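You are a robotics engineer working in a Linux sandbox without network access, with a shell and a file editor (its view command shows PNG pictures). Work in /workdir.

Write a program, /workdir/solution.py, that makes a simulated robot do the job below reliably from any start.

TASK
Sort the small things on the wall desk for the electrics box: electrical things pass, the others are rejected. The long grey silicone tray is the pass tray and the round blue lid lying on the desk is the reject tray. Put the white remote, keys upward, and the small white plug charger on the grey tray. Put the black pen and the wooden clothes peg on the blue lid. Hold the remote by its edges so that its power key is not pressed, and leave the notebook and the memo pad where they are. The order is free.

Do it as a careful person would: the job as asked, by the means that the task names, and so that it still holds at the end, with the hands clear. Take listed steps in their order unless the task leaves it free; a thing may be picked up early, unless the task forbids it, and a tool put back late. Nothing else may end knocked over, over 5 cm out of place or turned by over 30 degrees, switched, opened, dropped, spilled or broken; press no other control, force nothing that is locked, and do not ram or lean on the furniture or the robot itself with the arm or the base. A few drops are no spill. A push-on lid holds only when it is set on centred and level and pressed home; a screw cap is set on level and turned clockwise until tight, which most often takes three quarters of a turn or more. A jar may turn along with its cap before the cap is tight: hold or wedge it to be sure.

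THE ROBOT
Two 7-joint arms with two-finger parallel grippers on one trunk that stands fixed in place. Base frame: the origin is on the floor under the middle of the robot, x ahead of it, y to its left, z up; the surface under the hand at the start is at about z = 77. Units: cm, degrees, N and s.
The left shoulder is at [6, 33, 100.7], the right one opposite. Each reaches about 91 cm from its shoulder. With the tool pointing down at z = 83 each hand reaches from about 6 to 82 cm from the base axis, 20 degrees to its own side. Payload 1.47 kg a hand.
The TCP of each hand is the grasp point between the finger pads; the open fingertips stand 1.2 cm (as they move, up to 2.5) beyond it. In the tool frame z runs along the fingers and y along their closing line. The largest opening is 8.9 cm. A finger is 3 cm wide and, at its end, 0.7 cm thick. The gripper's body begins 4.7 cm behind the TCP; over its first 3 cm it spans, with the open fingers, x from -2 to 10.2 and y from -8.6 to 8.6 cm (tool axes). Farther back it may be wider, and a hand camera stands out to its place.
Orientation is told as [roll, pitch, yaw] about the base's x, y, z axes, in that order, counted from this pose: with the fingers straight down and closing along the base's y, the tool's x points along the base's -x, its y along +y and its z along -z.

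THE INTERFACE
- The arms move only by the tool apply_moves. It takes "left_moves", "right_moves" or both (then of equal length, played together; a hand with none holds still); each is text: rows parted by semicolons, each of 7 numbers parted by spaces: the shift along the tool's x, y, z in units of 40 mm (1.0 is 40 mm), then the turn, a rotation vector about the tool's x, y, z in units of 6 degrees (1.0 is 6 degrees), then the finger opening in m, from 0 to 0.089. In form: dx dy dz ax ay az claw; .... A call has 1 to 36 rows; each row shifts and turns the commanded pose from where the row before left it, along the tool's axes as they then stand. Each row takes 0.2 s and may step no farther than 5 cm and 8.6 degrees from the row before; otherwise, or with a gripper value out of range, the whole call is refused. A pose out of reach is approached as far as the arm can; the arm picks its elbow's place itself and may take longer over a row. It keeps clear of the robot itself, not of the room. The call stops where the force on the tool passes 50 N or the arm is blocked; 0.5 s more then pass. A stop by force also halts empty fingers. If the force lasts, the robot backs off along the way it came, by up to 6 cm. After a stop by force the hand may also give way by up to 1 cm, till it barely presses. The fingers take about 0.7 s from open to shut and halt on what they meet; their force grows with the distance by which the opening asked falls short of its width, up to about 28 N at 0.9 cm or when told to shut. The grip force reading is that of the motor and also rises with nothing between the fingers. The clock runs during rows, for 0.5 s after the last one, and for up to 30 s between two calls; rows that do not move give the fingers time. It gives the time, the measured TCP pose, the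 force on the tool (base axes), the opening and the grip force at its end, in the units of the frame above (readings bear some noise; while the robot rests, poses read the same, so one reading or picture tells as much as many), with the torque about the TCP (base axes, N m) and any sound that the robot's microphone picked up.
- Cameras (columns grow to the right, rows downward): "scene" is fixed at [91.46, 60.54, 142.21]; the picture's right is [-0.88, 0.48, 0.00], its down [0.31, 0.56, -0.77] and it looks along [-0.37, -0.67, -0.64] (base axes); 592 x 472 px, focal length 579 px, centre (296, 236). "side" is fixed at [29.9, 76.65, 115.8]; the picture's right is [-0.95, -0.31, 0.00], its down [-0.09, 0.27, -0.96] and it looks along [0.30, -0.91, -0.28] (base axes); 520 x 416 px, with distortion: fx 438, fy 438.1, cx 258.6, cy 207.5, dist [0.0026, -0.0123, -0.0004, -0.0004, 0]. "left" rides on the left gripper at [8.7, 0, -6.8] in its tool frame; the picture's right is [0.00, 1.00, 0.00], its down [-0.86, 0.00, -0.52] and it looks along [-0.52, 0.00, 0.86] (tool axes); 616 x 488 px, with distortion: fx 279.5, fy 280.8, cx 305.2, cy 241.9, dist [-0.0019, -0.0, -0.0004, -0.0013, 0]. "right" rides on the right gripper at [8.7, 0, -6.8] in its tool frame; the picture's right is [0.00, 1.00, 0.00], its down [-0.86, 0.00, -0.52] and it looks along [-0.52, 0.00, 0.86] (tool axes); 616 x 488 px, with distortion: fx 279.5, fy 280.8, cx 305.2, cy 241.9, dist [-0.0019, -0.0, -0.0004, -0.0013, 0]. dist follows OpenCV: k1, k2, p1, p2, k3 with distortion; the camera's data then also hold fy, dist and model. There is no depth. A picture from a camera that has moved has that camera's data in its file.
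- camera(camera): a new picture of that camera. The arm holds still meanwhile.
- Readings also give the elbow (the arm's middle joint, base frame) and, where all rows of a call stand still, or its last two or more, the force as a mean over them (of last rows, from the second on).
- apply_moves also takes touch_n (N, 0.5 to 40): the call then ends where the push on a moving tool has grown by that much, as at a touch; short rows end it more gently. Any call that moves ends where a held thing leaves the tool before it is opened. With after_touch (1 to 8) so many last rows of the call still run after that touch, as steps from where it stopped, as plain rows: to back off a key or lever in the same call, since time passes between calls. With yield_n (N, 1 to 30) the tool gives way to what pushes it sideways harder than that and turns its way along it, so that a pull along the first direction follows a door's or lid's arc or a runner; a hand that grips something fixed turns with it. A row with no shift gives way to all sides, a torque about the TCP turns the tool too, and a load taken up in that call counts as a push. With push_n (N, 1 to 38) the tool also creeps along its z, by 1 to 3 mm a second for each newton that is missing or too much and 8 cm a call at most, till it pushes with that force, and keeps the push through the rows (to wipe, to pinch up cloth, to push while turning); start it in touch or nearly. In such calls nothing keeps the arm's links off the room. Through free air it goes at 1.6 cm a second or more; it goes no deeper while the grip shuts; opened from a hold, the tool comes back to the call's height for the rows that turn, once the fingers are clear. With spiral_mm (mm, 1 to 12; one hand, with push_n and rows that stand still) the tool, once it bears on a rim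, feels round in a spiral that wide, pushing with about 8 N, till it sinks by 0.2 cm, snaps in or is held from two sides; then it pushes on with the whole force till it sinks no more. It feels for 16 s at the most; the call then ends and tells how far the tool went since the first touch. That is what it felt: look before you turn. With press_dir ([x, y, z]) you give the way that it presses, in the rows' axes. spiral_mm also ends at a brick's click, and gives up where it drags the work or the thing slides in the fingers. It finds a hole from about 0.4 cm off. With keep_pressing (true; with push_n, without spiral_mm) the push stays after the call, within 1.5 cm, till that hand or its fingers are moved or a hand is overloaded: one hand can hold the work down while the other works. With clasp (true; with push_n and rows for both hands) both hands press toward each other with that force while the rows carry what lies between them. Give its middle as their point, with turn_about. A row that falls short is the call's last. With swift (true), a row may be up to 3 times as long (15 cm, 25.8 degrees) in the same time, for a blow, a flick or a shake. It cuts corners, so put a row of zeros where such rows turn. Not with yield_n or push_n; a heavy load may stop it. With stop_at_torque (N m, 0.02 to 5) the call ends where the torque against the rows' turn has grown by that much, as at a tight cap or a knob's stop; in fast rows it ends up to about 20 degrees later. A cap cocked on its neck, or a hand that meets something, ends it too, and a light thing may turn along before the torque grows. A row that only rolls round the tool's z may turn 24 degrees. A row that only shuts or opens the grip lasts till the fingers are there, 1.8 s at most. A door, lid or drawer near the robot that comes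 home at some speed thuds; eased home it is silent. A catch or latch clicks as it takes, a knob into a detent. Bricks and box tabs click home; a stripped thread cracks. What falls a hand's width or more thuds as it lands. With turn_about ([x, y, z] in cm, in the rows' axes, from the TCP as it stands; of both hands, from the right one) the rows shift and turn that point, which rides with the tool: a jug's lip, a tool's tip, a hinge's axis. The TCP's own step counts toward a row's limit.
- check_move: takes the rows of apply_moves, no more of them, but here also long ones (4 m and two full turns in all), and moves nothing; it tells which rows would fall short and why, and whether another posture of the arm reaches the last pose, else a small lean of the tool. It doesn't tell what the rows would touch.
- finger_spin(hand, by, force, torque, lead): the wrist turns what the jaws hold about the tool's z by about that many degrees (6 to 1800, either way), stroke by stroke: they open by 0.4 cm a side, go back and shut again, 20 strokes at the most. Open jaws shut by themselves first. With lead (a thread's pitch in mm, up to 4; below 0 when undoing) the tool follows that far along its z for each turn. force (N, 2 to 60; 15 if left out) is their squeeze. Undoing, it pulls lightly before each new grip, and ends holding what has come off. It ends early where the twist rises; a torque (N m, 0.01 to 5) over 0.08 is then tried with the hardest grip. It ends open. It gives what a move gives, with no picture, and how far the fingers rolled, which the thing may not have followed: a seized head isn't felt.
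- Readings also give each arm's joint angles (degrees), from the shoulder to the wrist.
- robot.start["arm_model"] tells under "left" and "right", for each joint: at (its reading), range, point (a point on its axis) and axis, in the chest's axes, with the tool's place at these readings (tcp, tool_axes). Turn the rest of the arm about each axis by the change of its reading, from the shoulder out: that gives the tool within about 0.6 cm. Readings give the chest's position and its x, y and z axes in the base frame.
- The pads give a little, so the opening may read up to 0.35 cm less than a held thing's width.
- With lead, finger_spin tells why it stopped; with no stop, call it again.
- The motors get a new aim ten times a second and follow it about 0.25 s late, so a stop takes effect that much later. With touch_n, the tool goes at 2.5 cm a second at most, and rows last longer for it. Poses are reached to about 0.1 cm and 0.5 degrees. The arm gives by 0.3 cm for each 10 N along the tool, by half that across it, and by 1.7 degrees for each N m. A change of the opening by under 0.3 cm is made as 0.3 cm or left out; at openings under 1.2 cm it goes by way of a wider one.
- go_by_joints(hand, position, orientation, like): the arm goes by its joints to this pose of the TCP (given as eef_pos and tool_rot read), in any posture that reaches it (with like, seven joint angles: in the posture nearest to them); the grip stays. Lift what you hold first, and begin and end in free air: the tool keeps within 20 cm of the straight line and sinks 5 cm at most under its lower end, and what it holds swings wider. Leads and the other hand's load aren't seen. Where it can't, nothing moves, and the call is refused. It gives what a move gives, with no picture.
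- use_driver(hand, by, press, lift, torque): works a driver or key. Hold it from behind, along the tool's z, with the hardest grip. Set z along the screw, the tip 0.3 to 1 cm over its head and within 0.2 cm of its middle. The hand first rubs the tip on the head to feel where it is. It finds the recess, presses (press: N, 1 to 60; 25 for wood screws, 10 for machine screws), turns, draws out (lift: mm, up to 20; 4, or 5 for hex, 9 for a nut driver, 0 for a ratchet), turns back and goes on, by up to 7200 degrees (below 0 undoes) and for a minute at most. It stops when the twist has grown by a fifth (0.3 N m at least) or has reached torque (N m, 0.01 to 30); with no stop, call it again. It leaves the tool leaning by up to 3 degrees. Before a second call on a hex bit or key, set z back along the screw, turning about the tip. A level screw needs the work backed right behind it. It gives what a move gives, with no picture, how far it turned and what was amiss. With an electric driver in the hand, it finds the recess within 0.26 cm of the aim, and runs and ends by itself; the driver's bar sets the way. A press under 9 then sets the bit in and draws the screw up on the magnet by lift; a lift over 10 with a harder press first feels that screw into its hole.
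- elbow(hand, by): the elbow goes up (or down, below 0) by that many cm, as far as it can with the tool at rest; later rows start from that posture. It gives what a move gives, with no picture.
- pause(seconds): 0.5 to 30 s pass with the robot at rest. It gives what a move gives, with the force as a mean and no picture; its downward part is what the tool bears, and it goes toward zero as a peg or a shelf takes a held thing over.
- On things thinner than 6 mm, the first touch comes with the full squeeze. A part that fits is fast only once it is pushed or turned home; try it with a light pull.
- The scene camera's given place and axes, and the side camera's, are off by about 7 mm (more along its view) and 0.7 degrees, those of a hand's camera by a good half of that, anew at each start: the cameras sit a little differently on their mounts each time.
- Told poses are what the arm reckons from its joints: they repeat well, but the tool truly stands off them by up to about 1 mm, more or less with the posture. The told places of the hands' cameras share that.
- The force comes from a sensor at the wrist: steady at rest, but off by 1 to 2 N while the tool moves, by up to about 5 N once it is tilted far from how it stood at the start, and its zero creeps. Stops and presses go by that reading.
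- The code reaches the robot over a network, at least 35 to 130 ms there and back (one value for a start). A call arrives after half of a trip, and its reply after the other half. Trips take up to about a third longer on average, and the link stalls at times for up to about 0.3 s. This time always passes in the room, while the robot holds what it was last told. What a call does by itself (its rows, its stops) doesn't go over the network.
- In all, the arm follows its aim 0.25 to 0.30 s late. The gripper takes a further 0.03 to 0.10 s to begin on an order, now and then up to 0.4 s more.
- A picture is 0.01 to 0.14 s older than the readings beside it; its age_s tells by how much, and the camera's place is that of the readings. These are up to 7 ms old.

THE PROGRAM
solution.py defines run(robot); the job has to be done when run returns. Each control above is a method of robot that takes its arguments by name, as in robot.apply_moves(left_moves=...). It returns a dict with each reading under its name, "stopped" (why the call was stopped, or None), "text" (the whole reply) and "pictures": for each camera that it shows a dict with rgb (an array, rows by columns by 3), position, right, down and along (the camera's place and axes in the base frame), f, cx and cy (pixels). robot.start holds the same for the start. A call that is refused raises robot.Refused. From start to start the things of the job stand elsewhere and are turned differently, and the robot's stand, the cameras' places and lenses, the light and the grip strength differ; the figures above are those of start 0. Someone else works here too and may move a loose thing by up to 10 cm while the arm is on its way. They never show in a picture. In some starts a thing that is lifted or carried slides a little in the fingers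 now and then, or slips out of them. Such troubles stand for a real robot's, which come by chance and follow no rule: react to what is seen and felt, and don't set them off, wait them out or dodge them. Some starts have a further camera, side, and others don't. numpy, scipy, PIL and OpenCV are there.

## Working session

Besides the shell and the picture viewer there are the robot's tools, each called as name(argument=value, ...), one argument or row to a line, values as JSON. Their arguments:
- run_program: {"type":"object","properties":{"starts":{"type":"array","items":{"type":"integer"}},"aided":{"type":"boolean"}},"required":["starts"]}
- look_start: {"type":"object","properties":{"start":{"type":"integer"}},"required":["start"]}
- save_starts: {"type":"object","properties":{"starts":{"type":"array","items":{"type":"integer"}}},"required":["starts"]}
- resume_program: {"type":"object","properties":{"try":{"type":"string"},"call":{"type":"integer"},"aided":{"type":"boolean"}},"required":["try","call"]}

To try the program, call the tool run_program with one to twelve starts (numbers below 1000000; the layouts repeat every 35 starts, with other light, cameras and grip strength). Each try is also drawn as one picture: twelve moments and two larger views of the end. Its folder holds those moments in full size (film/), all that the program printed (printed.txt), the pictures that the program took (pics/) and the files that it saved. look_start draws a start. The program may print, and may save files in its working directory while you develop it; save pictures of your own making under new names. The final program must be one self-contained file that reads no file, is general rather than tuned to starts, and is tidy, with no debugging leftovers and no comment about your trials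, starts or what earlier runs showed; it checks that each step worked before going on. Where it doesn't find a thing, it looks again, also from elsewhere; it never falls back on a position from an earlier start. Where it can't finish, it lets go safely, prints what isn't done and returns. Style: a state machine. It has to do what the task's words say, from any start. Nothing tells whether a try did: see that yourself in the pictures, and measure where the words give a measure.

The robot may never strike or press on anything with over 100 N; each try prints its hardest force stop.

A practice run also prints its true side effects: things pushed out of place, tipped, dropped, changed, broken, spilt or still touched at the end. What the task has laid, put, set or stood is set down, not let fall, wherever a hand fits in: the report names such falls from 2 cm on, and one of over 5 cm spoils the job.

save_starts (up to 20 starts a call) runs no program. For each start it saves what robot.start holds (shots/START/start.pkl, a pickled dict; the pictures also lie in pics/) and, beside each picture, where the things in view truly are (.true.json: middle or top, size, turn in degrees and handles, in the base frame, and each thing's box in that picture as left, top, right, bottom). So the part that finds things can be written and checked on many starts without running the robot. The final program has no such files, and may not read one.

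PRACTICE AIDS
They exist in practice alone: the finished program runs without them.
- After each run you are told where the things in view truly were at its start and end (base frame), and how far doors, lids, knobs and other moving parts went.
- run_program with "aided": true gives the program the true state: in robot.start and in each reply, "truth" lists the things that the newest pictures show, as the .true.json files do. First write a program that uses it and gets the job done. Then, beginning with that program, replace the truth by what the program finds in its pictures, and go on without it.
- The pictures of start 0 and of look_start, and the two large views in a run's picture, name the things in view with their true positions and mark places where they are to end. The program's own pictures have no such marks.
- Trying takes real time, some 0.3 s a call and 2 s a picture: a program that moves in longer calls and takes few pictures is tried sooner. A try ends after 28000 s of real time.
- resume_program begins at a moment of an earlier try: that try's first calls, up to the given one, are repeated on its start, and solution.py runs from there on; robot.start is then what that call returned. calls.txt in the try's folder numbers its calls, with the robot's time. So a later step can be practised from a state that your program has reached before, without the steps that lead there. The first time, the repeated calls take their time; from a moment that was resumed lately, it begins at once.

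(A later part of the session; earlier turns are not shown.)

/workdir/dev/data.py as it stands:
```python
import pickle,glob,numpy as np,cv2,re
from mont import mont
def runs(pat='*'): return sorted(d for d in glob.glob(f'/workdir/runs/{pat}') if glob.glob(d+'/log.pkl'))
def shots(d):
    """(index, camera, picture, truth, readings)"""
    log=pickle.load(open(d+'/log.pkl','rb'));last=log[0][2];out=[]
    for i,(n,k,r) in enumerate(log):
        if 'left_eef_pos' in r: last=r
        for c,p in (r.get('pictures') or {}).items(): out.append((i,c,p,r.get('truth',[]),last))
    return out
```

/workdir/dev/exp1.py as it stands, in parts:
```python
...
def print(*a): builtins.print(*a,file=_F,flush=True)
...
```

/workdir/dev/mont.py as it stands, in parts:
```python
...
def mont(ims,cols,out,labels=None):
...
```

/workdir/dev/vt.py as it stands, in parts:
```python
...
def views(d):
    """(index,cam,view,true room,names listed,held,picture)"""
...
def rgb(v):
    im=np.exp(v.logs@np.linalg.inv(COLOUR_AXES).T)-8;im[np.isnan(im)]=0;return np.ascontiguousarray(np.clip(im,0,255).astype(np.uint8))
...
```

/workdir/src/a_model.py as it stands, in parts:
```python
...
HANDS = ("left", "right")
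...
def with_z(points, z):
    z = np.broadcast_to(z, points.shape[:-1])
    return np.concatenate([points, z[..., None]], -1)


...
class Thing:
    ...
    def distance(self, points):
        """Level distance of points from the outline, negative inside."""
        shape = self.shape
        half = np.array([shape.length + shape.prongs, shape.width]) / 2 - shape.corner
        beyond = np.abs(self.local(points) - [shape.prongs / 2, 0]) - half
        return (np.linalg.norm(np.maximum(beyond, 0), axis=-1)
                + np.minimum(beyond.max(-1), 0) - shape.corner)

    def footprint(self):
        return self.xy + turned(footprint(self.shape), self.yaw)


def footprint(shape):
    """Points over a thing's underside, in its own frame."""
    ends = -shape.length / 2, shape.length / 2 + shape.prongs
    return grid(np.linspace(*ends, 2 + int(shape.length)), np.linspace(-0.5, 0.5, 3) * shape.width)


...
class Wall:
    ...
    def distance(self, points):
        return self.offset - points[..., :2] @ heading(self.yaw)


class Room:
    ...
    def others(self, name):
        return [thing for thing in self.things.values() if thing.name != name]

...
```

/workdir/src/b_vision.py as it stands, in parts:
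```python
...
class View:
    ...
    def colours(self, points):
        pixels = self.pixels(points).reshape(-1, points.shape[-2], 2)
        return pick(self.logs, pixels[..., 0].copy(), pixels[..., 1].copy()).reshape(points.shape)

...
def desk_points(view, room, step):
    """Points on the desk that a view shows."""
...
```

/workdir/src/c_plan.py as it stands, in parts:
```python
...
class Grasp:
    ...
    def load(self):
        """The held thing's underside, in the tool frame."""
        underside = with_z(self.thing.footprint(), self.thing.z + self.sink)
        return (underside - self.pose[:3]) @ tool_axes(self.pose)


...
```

View /workdir/dev/m1.png

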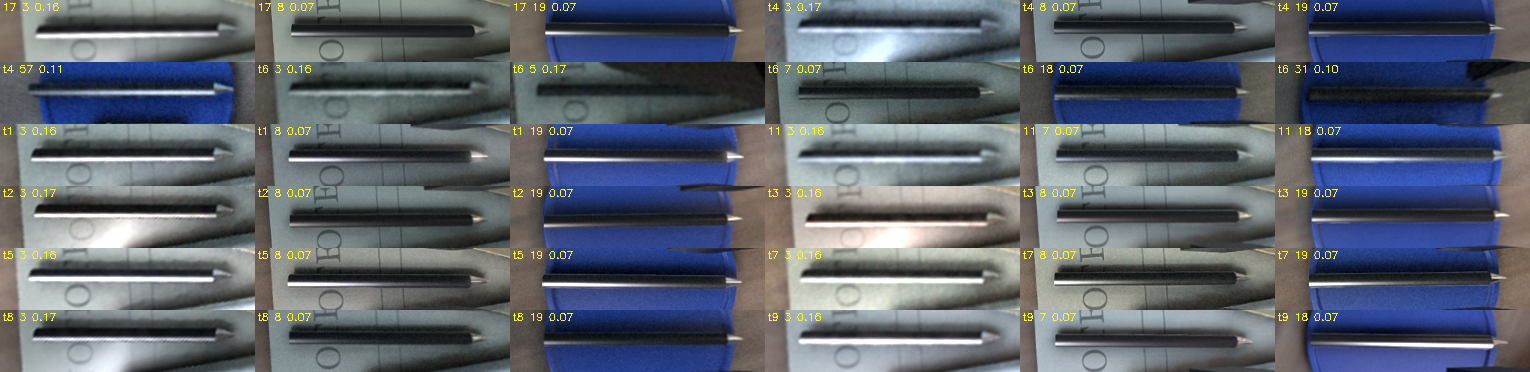

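View /workdir/dev/m.png

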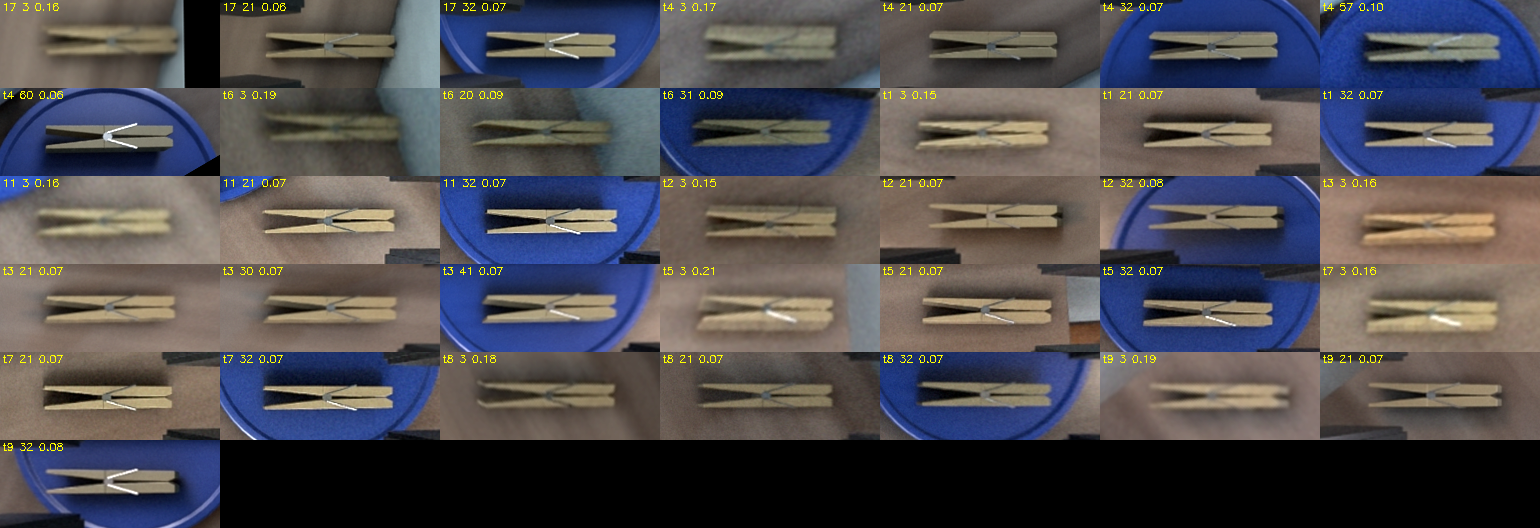

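```bash
cd /workdir/dev; cat > s3.py <<'E'
from vt import *
np.set_printoptions(precision=2,suppress=True,linewidth=200)
for d in [runs()[k] for k in (5,8,11,14)]:
    print(d)
    rows=[]
    for i,c,v,room,listed,held,p in views(d):
        if c not in HANDS: continue
        def col(n,r=.6):
            th=room.things[n];P=th.xy+(th.footprint()-th.xy)*r
            P=P[np.min([o.distance(P) if o.z>th.z else np.full(len(P),9.) for o in room.others(n)],0)>1]
            C=v.colours(with_z(P,th.seat));C=C[np.isfinite(C[:,0])]
            return np.median(C,0) if len(C)>8 else np.full(3,np.nan)
        xy=desk_points(v,room,1.5)
        for t in room.things.values(): xy=xy[t.distance(xy)>1.5]
        n=len(xy)
        rows.append((c,i,v.desk_colour,n,col('lid'),col('tray'),col('notebook')))
    for r in sorted(rows,key=lambda r:r[:2]): print(*r)
E
python s3.py
```

```text
Traceback (most recent call last):
  File "/workdir/dev/s3.py", line 3, in <module>
    for d in [runs()[k] for k in (5,8,11,14)]:
              ~~~~~~^^^
IndexError: list index out of range
```

```bash
cd /workdir/dev; sed -i 's/(5,8,11,14)/(3,6,9)/' s3.py; python s3.py
```

```text
/workdir/runs/005_start4
left 0 [ 4.32  0.06 -0.01] 867 [ 4.14  1.38 -0.1 ] [4.71 0.35 0.01] [4.83 0.22 0.03]
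left 3 [ 4.33  0.   -0.01] 785 [ 4.18  1.27 -0.13] [4.79 0.34 0.01] [4.82 0.23 0.04]
left 5 [ 4.17  0.02 -0.01] 998 [ 4.07  1.26 -0.12] [nan nan nan] [nan nan nan]
left 35 [ 4.49  0.1  -0.  ] 135 [nan nan nan] [4.8  0.32 0.01] [4.85 0.21 0.04]
left 40 [ 4.5   0.15 -0.  ] 56 [nan nan nan] [4.71 0.32 0.01] [4.68 0.22 0.04]
left 42 [ 3.35 -0.25 -0.01] 83 [nan nan nan] [4.47 0.32 0.01] [nan nan nan]
left 46 [ 3.59 -0.42  0.01] 108 [nan nan nan] [4.69 0.34 0.01] [nan nan nan]
left 48 [ 4.02  0.04 -0.01] 483 [nan nan nan] [nan nan nan] [nan nan nan]
left 53 [ 4.01  0.06 -0.01] 397 [nan nan nan] [nan nan nan] [nan nan nan]
left 57 [ 4.33  0.05 -0.  ] 375 [ 4.08  1.35 -0.1 ] [4.55 0.32 0.01] [4.84 0.23 0.03]
right 0 [ 4.21 -0.06 -0.01] 675 [ 3.99  1.29 -0.12] [4.66 0.24 0.  ] [nan nan nan]
right 8 [ 4.34 -0.04 -0.02] 94 [ 3.94  1.1  -0.12] [4.69 0.23 0.  ] [4.61 0.09 0.03]
right 13 [ 4.29 -0.07 -0.03] 57 [ 3.96  1.   -0.13] [nan nan nan] [4.42 0.11 0.03]
right 15 [ 4.24 -0.04 -0.02] 109 [ 4.04  1.17 -0.14] [nan nan nan] [4.8  0.12 0.02]
right 19 [ 4.31 -0.06 -0.02] 126 [ 4.09  1.12 -0.16] [nan nan nan] [4.8  0.12 0.02]
right 21 [ 4.24 -0.12 -0.02] 116 [nan nan nan] [nan nan nan] [nan nan nan]
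right 26 [ 4.3  -0.1  -0.01] 73 [nan nan nan] [nan nan nan] [nan nan nan]
right 28 [ 4.22 -0.04 -0.01] 149 [ 3.91  1.16 -0.11] [nan nan nan] [4.83 0.12 0.02]
right 32 [ 4.18 -0.04 -0.01] 168 [ 3.93  1.22 -0.12] [nan nan nan] [4.8  0.12 0.02]
right 60 [ 4.22 -0.09 -0.02] 67 [nan nan nan] [4.52 0.24 0.  ] [5.36 0.07 0.  ]
right 65 [ 4.23 -0.12 -0.02] 34 [nan nan nan] [4.36 0.25 0.  ] [ 5.52 -0.01 -0.  ]
right 67 [ 4.14 -0.16 -0.01] 97 [nan nan nan] [ 4.66  0.22 -0.  ] [ 5.51 -0.01 -0.  ]
right 71 [ 4.24 -0.16 -0.02] 161 [nan nan nan] [4.57 0.23 0.  ] [ 5.54 -0.01 -0.  ]
/workdir/runs/007_start11
left 0 [ 4.39 -0.12 -0.01] 744 [ 4.26  1.16 -0.11] [4.72 0.19 0.02] [4.87 0.06 0.04]
left 3 [ 4.57 -0.15 -0.01] 742 [ 4.35  1.23 -0.11] [4.89 0.2  0.02] [4.99 0.08 0.04]
left 5 [ 4.33 -0.15 -0.01] 1015 [ 4.26  1.16 -0.12] [nan nan nan] [nan nan nan]
left 7 [ 4.59 -0.1  -0.01] 144 [ 4.08  1.07 -0.11] [nan nan nan] [4.82 0.06 0.04]
left 12 [ 4.6  -0.13 -0.02] 98 [ 4.01  1.   -0.11] [nan nan nan] [4.61 0.07 0.05]
left 14 [ 4.37 -0.1  -0.01] 137 [ 4.19  1.1  -0.15] [nan nan nan] [4.93 0.08 0.03]
left 18 [ 4.52 -0.11 -0.01] 146 [ 4.35  1.1  -0.14] [4.74 0.32 0.04] [5.1  0.08 0.03]
left 48 [ 4.2  -0.2  -0.01] 326 [nan nan nan] [nan nan nan] [nan nan nan]
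left 50 [ 4.14 -0.22 -0.01] 509 [nan nan nan] [nan nan nan] [nan nan nan]
left 52 [ 4.1  -0.22 -0.01] 503 [nan nan nan] [nan nan nan] [nan nan nan]
left 57 [ 4.1  -0.22 -0.01] 402 [nan nan nan] [nan nan nan] [nan nan nan]
left 61 [ 4.04 -0.19 -0.01] 742 [nan nan nan] [nan nan nan] [nan nan nan]
right 0 [ 4.53 -0.17 -0.01] 734 [ 4.3   1.15 -0.12] [4.77 0.15 0.01] [ 4.93 -0.    0.03]
right 21 [ 4.71 -0.18 -0.  ] 161 [ 4.3   1.18 -0.12] [4.86 0.18 0.02] [nan nan nan]
right 26 [ 4.7  -0.19 -0.  ] 108 [ 4.32  1.18 -0.12] [nan nan nan] [nan nan nan]
right 28 [ 4.62 -0.15 -0.  ] 112 [ 4.28  1.   -0.14] [nan nan nan] [5.05 0.03 0.03]
right 32 [ 4.57 -0.16 -0.01] 180 [ 4.23  1.09 -0.13] [4.81 0.17 0.02] [5.01 0.03 0.03]
right 34 [ 4.65 -0.27 -0.01] 66 [nan nan nan] [4.83 0.17 0.02] [4.9  0.03 0.04]
right 39 [ 4.78 -0.3  -0.02] 49 [nan nan nan] [nan nan nan] [4.93 0.04 0.04]
right 41 [ 4.76 -0.14  0.02] 106 [nan nan nan] [4.8  0.16 0.02] [nan nan nan]
right 45 [ 4.73 -0.15  0.  ] 251 [nan nan nan] [4.75 0.18 0.02] [nan nan nan]
/workdir/runs/007_start5
left 0 [ 4.36 -0.13 -0.02] 793 [nan nan nan] [ 4.76  0.16 -0.  ] [4.85 0.04 0.03]
left 3 [ 4.62 -0.18 -0.02] 750 [ 4.42  1.14 -0.13] [ 4.89  0.18 -0.  ] [5.   0.02 0.03]
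left 5 [ 4.31 -0.18 -0.03] 875 [ 4.08  1.11 -0.13] [nan nan nan] [nan nan nan]
left 35 [ 4.58 -0.06 -0.02] 145 [nan nan nan] [ 4.71  0.16 -0.01] [4.8  0.02 0.02]
left 40 [ 4.62 -0.22 -0.03] 71 [nan nan nan] [ 4.9   0.11 -0.01] [4.75 0.02 0.03]
left 42 [ 3.85 -0.26 -0.03] 90 [nan nan nan] [ 4.67  0.16 -0.01] [nan nan nan]
left 46 [ 3.92 -0.28 -0.03] 119 [nan nan nan] [ 4.77  0.17 -0.01] [nan nan nan]
left 48 [ 4.24 -0.17 -0.03] 269 [nan nan nan] [nan nan nan] [nan nan nan]
left 53 [ 4.24 -0.17 -0.03] 171 [nan nan nan] [nan nan nan] [nan nan nan]
left 56 [ 4.51 -0.16 -0.02] 166 [nan nan nan] [ 4.79  0.18 -0.01] [nan nan nan]
left 60 [ 4.53 -0.17 -0.02] 230 [nan nan nan] [ 4.8   0.19 -0.01] [nan nan nan]
right 0 [ 4.37 -0.21 -0.02] 1096 [ 4.24  1.1  -0.13] [ 4.73  0.11 -0.01] [nan nan nan]
right 8 [ 4.42 -0.22 -0.03] 177 [ 4.01  1.   -0.13] [nan nan nan] [ 4.71 -0.05  0.02]
right 13 [ 4.38 -0.22 -0.03] 155 [nan nan nan] [nan nan nan] [ 4.47 -0.04  0.02]
right 15 [ 4.25 -0.19 -0.02] 108 [ 4.22  0.88 -0.16] [nan nan nan] [ 4.96 -0.02  0.  ]
right 19 [ 4.34 -0.2  -0.02] 97 [ 4.34  0.81 -0.16] [nan nan nan] [ 5.52 -0.02  0.  ]
right 21 [ 4.4  -0.27 -0.02] 149 [nan nan nan] [nan nan nan] [nan nan nan]
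right 26 [ 4.35 -0.26 -0.02] 90 [nan nan nan] [nan nan nan] [nan nan nan]
right 28 [ 4.32 -0.21 -0.02] 81 [ 4.06  1.01 -0.12] [nan nan nan] [ 4.94 -0.03  0.02]
right 32 [ 4.22 -0.21 -0.02] 98 [ 4.03  1.08 -0.13] [nan nan nan] [ 4.83 -0.02  0.01]
```

```bash
cd /workdir/dev; cat > s4.py <<'E'
from vt import *
ims=[];lab=[]
for i,c,v,room,listed,held,p in views('/workdir/runs/'+sys.argv[1]):
    if c in HANDS and i>5:
        im=cv2.addWeighted(rgb(v),.6,p['rgb'],.6,0)
        ims.append(cv2.resize(im,None,fx=.7,fy=.7,interpolation=cv2.INTER_AREA));lab.append(f'{i} {c} {"held" if held else ""}')
mont(ims[:16],4,'m.png',lab)
E
python s4.py 007_start2
```

```text
(no output)
```

View /workdir/dev/m.png

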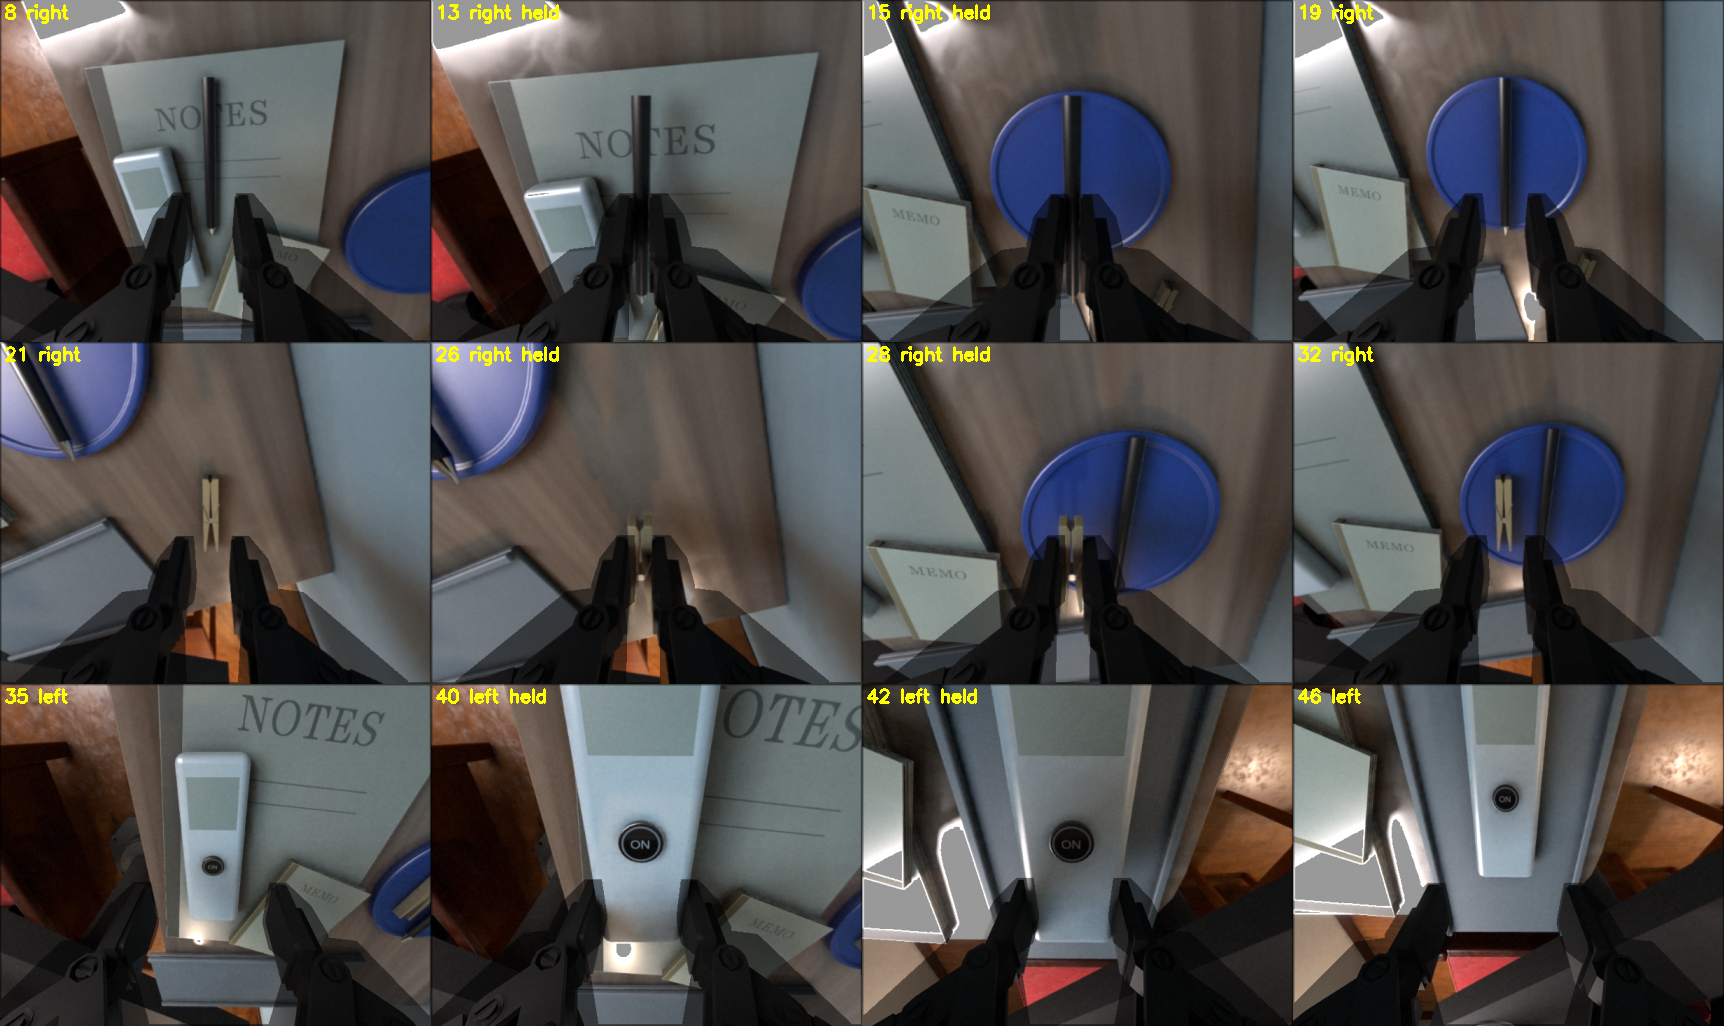

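```bash
cd /workdir; grep -n -B6 -A3 "blocked" runs/005_start10/dbg.txt | cut -c1-260; echo; for d in runs/005* runs/007*; do grep -h "^   \. 1 " $d/dbg.txt | cut -c1-200; done; python - <<'E'
import pickle
for i in range(20):
    s=pickle.load(open(f'/workdir/shots/{i}/start.pkl','rb'))
    print(i,s['left_eef_pos'],s['left_tool_rot'],s['right_eef_pos'],s['right_tool_rot'],s['chest position'])
m=s['arm_model']['right'];print(m['range'])
E
```

```text
   . 1 5.8 right 26 [28.02, -30.97, 105.99] [0.2, 0.0, 179.9] F [0.2, 0.1, -0.2] gap 8.88 0.2 q [11.9, -51.8, -3.8, 141.7, -3.2, 90.1, 9.6] 
   . 1 5.8 right 26 [27.98, -31.03, 106.04] [0.2, 0.1, 180.0] F [0.0, 0.2, 0.1] gap 8.88 0.0 q [-8.3, -52.6, 8.0, 141.8, 6.2, 90.5, -3.3] 
   . 1 6.9 right 31 [28.09, -31.02, 106.13] [0.0, 0.3, -179.9] F [0.0, 0.0, -0.1] gap 8.88 0.0 q [19.6, -52.6, -8.5, 141.5, -6.8, 90.5, 14.2] 
   . 1 5.9 right 26 [27.99, -30.96, 105.96] [0.0, -0.3, -179.8] F [-0.1, -0.2, 0.0] gap 8.89 0.1 q [13.1, -51.8, -4.6, 141.7, -3.6, 90.3, 10.0] 
   . 1 5.8 right 26 [27.97, -30.99, 105.91] [0.0, -0.1, -179.9] F [0.0, 0.2, -0.2] gap 8.88 0.0 q [0.7, -51.8, 2.7, 141.9, 2.1, 90.0, 2.2] 
   . 1 5.9 right 26 [28.06, -30.99, 105.97] [-0.2, 0.1, 179.9] F [0.1, 0.1, -0.1] gap 8.87 0.0 q [-140.9, 56.4, 160.7, 141.2, -15.9, 93.4, 27.2] 
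   . 1 5.8 right 26 [27.97, -30.98, 106.05] [0.0, 0.2, 179.8] F [0.0, 0.2, -0.1] gap 8.87 0.0 q [24.2, -53.4, -11.0, 141.6, -8.9, 91.1, 17.6] 
   . 1 5.8 right 26 [27.99, -31.03, 106.09] [-0.1, 0.1, -179.8] F [0.3, 0.5, 0.0] gap 8.88 0.0 q [-12.6, -53.1, 10.3, 141.6, 8.3, 91.0, -6.4] 
0 [47.97, 21.11, 98.84] [0.0, -0.1, 0.0] [43.28, -16.38, 106.12] [0.0, 0.0, 0.0] [0.0, -0.01, 100.7]
1 [43.78, 15.11, 102.17] [0.0, 0.0, 0.1] [42.8, -17.56, 106.47] [0.0, 0.0, 0.0] [-0.01, 0.01, 100.71]
2 [42.65, 18.02, 101.46] [0.0, 0.0, 0.1] [46.55, -23.49, 97.83] [0.0, 0.0, 0.1] [-0.02, -0.01, 100.71]
3 [36.92, 13.08, 108.32] [0.0, 0.0, 0.2] [43.47, -15.95, 103.4] [-0.1, 0.0, 0.1] [0.01, -0.0, 100.71]
4 [37.0, 12.9, 107.39] [0.0, 0.0, 0.1] [44.5, -20.74, 97.87] [-0.1, -0.1, -0.1] [0.01, 0.01, 100.69]
5 [41.37, 20.73, 103.3] [0.0, 0.0, 0.1] [37.36, -11.73, 107.73] [0.0, 0.0, 0.1] [-0.01, -0.02, 100.69]
6 [45.61, 27.84, 98.44] [0.0, -0.1, 0.0] [46.0, -4.88, 103.02] [0.0, 0.0, 0.1] [-0.0, -0.0, 100.72]
7 [39.34, 24.33, 104.33] [0.0, 0.0, 0.0] [56.53, -25.42, 98.39] [0.0, 0.0, 0.1] [-0.0, -0.0, 100.7]
8 [42.28, 18.73, 100.98] [0.0, 0.0, 0.0] [43.84, -23.64, 106.05] [0.0, 0.0, 0.0] [-0.0, -0.01, 100.71]
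9 [56.74, 30.15, 98.19] [0.0, -0.1, 0.1] [45.21, -9.63, 99.2] [0.0, 0.0, 0.1] [-0.0, -0.01, 100.7]
10 [42.11, 19.07, 103.7] [0.1, 0.1, 0.0] [60.6, -27.05, 98.7] [0.0, 0.0, 0.0] [0.01, -0.02, 100.7]
11 [47.39, 24.56, 99.11] [0.3, 0.0, 0.1] [45.76, -6.84, 103.0] [0.0, -0.1, 0.1] [-0.0, -0.0, 100.7]
12 [43.77, 14.99, 105.8] [0.0, 0.0, 0.0] [41.92, -19.51, 103.81] [0.0, 0.2, 0.0] [-0.01, 0.0, 100.68]
13 [41.52, 20.48, 108.65] [0.0, 0.1, 0.2] [43.68, -15.27, 101.37] [0.0, 0.0, 0.0] [-0.02, -0.01, 100.7]
14 [37.65, 10.68, 108.24] [0.0, 0.0, 0.0] [50.75, -30.81, 103.03] [-0.1, 0.0, 0.0] [0.01, -0.01, 100.7]
15 [41.45, 20.6, 101.79] [0.0, 0.0, 0.0] [43.92, -14.65, 99.65] [0.0, 0.0, 0.0] [0.01, -0.01, 100.69]
16 [43.77, 15.09, 104.47] [0.0, 0.0, 0.1] [47.02, -24.09, 98.56] [-0.1, 0.0, 0.0] [-0.01, 0.01, 100.71]
17 [40.83, 21.83, 107.41] [0.0, 0.0, 0.1] [44.7, -12.03, 98.76] [0.0, 0.0, 0.0] [0.0, -0.0, 100.7]
18 [46.52, 22.15, 97.73] [0.0, 0.0, 0.0] [44.57, -12.38, 102.96] [0.0, 0.0, 0.1] [-0.0, -0.01, 100.7]
19 [42.46, 18.42, 103.15] [0.0, 0.0, 0.0] [43.0, -17.13, 106.0] [0.0, 0.0, 0.1] [0.0, -0.0, 100.7]
[[-175.0, 175.0], [-116.0, 118.0], [-175.0, 175.0], [-3.0, 181.0], [-175.0, 175.0], [-95.0, 178.0], [-175.0, 175.0]]grep: runs/005_start10/dbg.txt: No such file or directory
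grep: runs/005_start10/dbg.txt: No such file or directory
grep: runs/005_start17/dbg.txt: No such file or directory
grep: runs/005_start4/dbg.txt: No such file or directory
grep: runs/005_start6/dbg.txt: No such file or directory
```

```bash
cd /workdir; grep -n -B8 -A4 "blocked" runs/005_start10/printed.txt | cut -c1-260; python - <<'E'
import pickle,numpy as np
s=pickle.load(open('/workdir/shots/0/start.pkl','rb'))
np.set_printoptions(precision=2,suppress=True)
m=s['arm_model']['right']
for k in m: print(k,np.array(m[k]).tolist())
log=pickle.load(open('/workdir/runs/005_start10/log.pkl','rb'))
for i,(n,k,r) in enumerate(log):
    if r.get('stopped') and 'blocked' in r['stopped']: print(i,r['text'][:900])
E
```

```text
50-  TRUE clothes peg [68.5, -7.3, 81.8] -148.0 96 [80.6, 83.0]
51-   . 40 99.5 right 32 [66.75, -8.18, 80.92] [5.1, -10.0, -150.7] F [0.0, -0.1, 0.1] gap 1.0 28.3 q [-135.5, -64.8, 136.0, 53.6, 32.4, 81.9, -19.1] STOP stopped in row 22 (right hand): the force on the tool changed by as much as was asked; the commanded pose
52-  set touch True above plan 0.09
53-   . 41 101.1 right 4 [66.73, -8.19, 81.02] [5.1, -10.0, -150.7] F [0.0, -0.1, -0.2] gap 2.45 0.1 q [-135.5, -64.7, 136.0, 53.6, 32.4, 82.0, -19.1] 
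54-   . 42 102.7 right 5 [67.35, -7.26, 86.87] [5.2, -9.9, -151.1] F [0.1, -0.2, -0.5] gap 2.45 0.0 q [-140.3, -65.7, 135.5, 39.2, 32.3, 92.9, -15.9] 
55-  WANTED [ 68.5  -7.5  77.9 210. ]
56-  TRUE clothes peg [68.4, -7.4, 78.2] -149.0 90 [77.9, 78.6]
57-== remote left 0.0 6.8 [57.6 11.  80.6 45.   0.   0. ] 0.6
58:   . 44 108.2 right 29 [15.69, -24.93, 104.89] [0.0, 0.3, -178.5] F [0.6, -0.4, -0.1] gap 8.88 0.0 q [-110.2, 76.1, 169.3, 149.5, -11.1, 105.9, 62.6] STOP stopped in row 23 (right hand): the arm was blocked (arm near the robot's body); the commanded pose is
59:TROUBLE the right hand did not arrive: stopped in row 23 (right hand): the arm was blocked (arm near the robot's body); the commanded pose is now the measured one
60-  TRUE air conditioner remote [57.6, 11.0, 79.1] -45.0 0 [78.2, 80.1]
61-== remote left 0.0 6.8 [57.6 11.  80.6 45.   0.   0. ] 0.6
62-   . 46 110.8 right 8 [28.03, -30.96, 105.97] [0.0, -0.2, 179.9] F [0.0, -0.6, -0.5] gap 8.88 0.1 q [-109.7, 68.9, 148.7, 138.7, -29.9, 105.0, 49.7] 
63-   . 47 115.4 left 19 [57.65, 11.06, 86.5] [0.1, -0.2, -135.0] F [-0.3, 0.1, 0.7] gap 6.8 0.0 q [56.2, 28.8, -38.6, 102.7, 21.5, 56.0, 53.7] 
at [65.66, -17.64, -35.73, 115.75, -10.36, 78.9, -146.75]
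range [[-175.0, 175.0], [-116.0, 118.0], [-175.0, 175.0], [-3.0, 181.0], [-175.0, 175.0], [-95.0, 178.0], [-175.0, 175.0]]
point [[6.0, -33.0, 0.0], [6.0, -33.0, 0.0], [2.34, -41.09, 27.92], [6.81, -38.65, 29.21], [36.91, -20.59, 30.1], [36.91, -20.59, 30.1], [43.27, -16.42, 20.41]]
axis [[0.0, 0.0, 1.0], [-0.9111, 0.4122, 0.0], [-0.1249, -0.2761, 0.953], [-0.5102, 0.8417, 0.177], [0.8207, 0.5379, -0.1924], [-0.5481, 0.8364, 0.0005], [-0.0001, 0.0006, -1.0]]
slides [False, False, False, False, False, False, False]
tcp [43.26, -16.41, 5.43]
tool_axes [[-1.0, 0.0002, 0.0001], [0.0002, 1.0, 0.0006], [-0.0001, 0.0006, -1.0]]
44 clock: 108.2
left_eef_pos: [26.95, 40.87, 105.97]
left_tool_rot: [0.2, 0.2, -179.9]
left_contact_force: [0.3, 0.3, 0.3]
left_wrist_torque: [-0.06, 0.02, -0.01]
left_finger_gap: 8.88
left_grip_force: 0.0
left_joint angles: [40.7, -67.1, -30.6, 139.1, -28.6, 102.7, 20.8]
left_elbow: [-11.41, 51.5, 116.31]
right_eef_pos: [15.69, -24.93, 104.89]
right_tool_rot: [0.0, 0.3, -178.5]
right_contact_force: [0.6, -0.4, -0.1]
right_wrist_torque: [0.06, 0.07, 0.01]
right_finger_gap: 8.88
right_grip_force: 0.0
right_joint angles: [-110.2, 76.1, 169.3, 149.5, -11.1, 105.9, 62.6]
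right_elbow: [-2.5, -58.91, 112.82]
right joints allow a turn about the tool's z of: [120.0, -80.0]
chest position: [0.02, -0.03, 100.7]
chest axes: [[1.0, -0.0001, -0.0002], [0.0001, 1.0, 0.0001], [0.0002, -0.0001, 1.0]]
stops so far: 1
stopped in row 23 (right hand): the arm was blocked (arm near the robot's body); the comman
```

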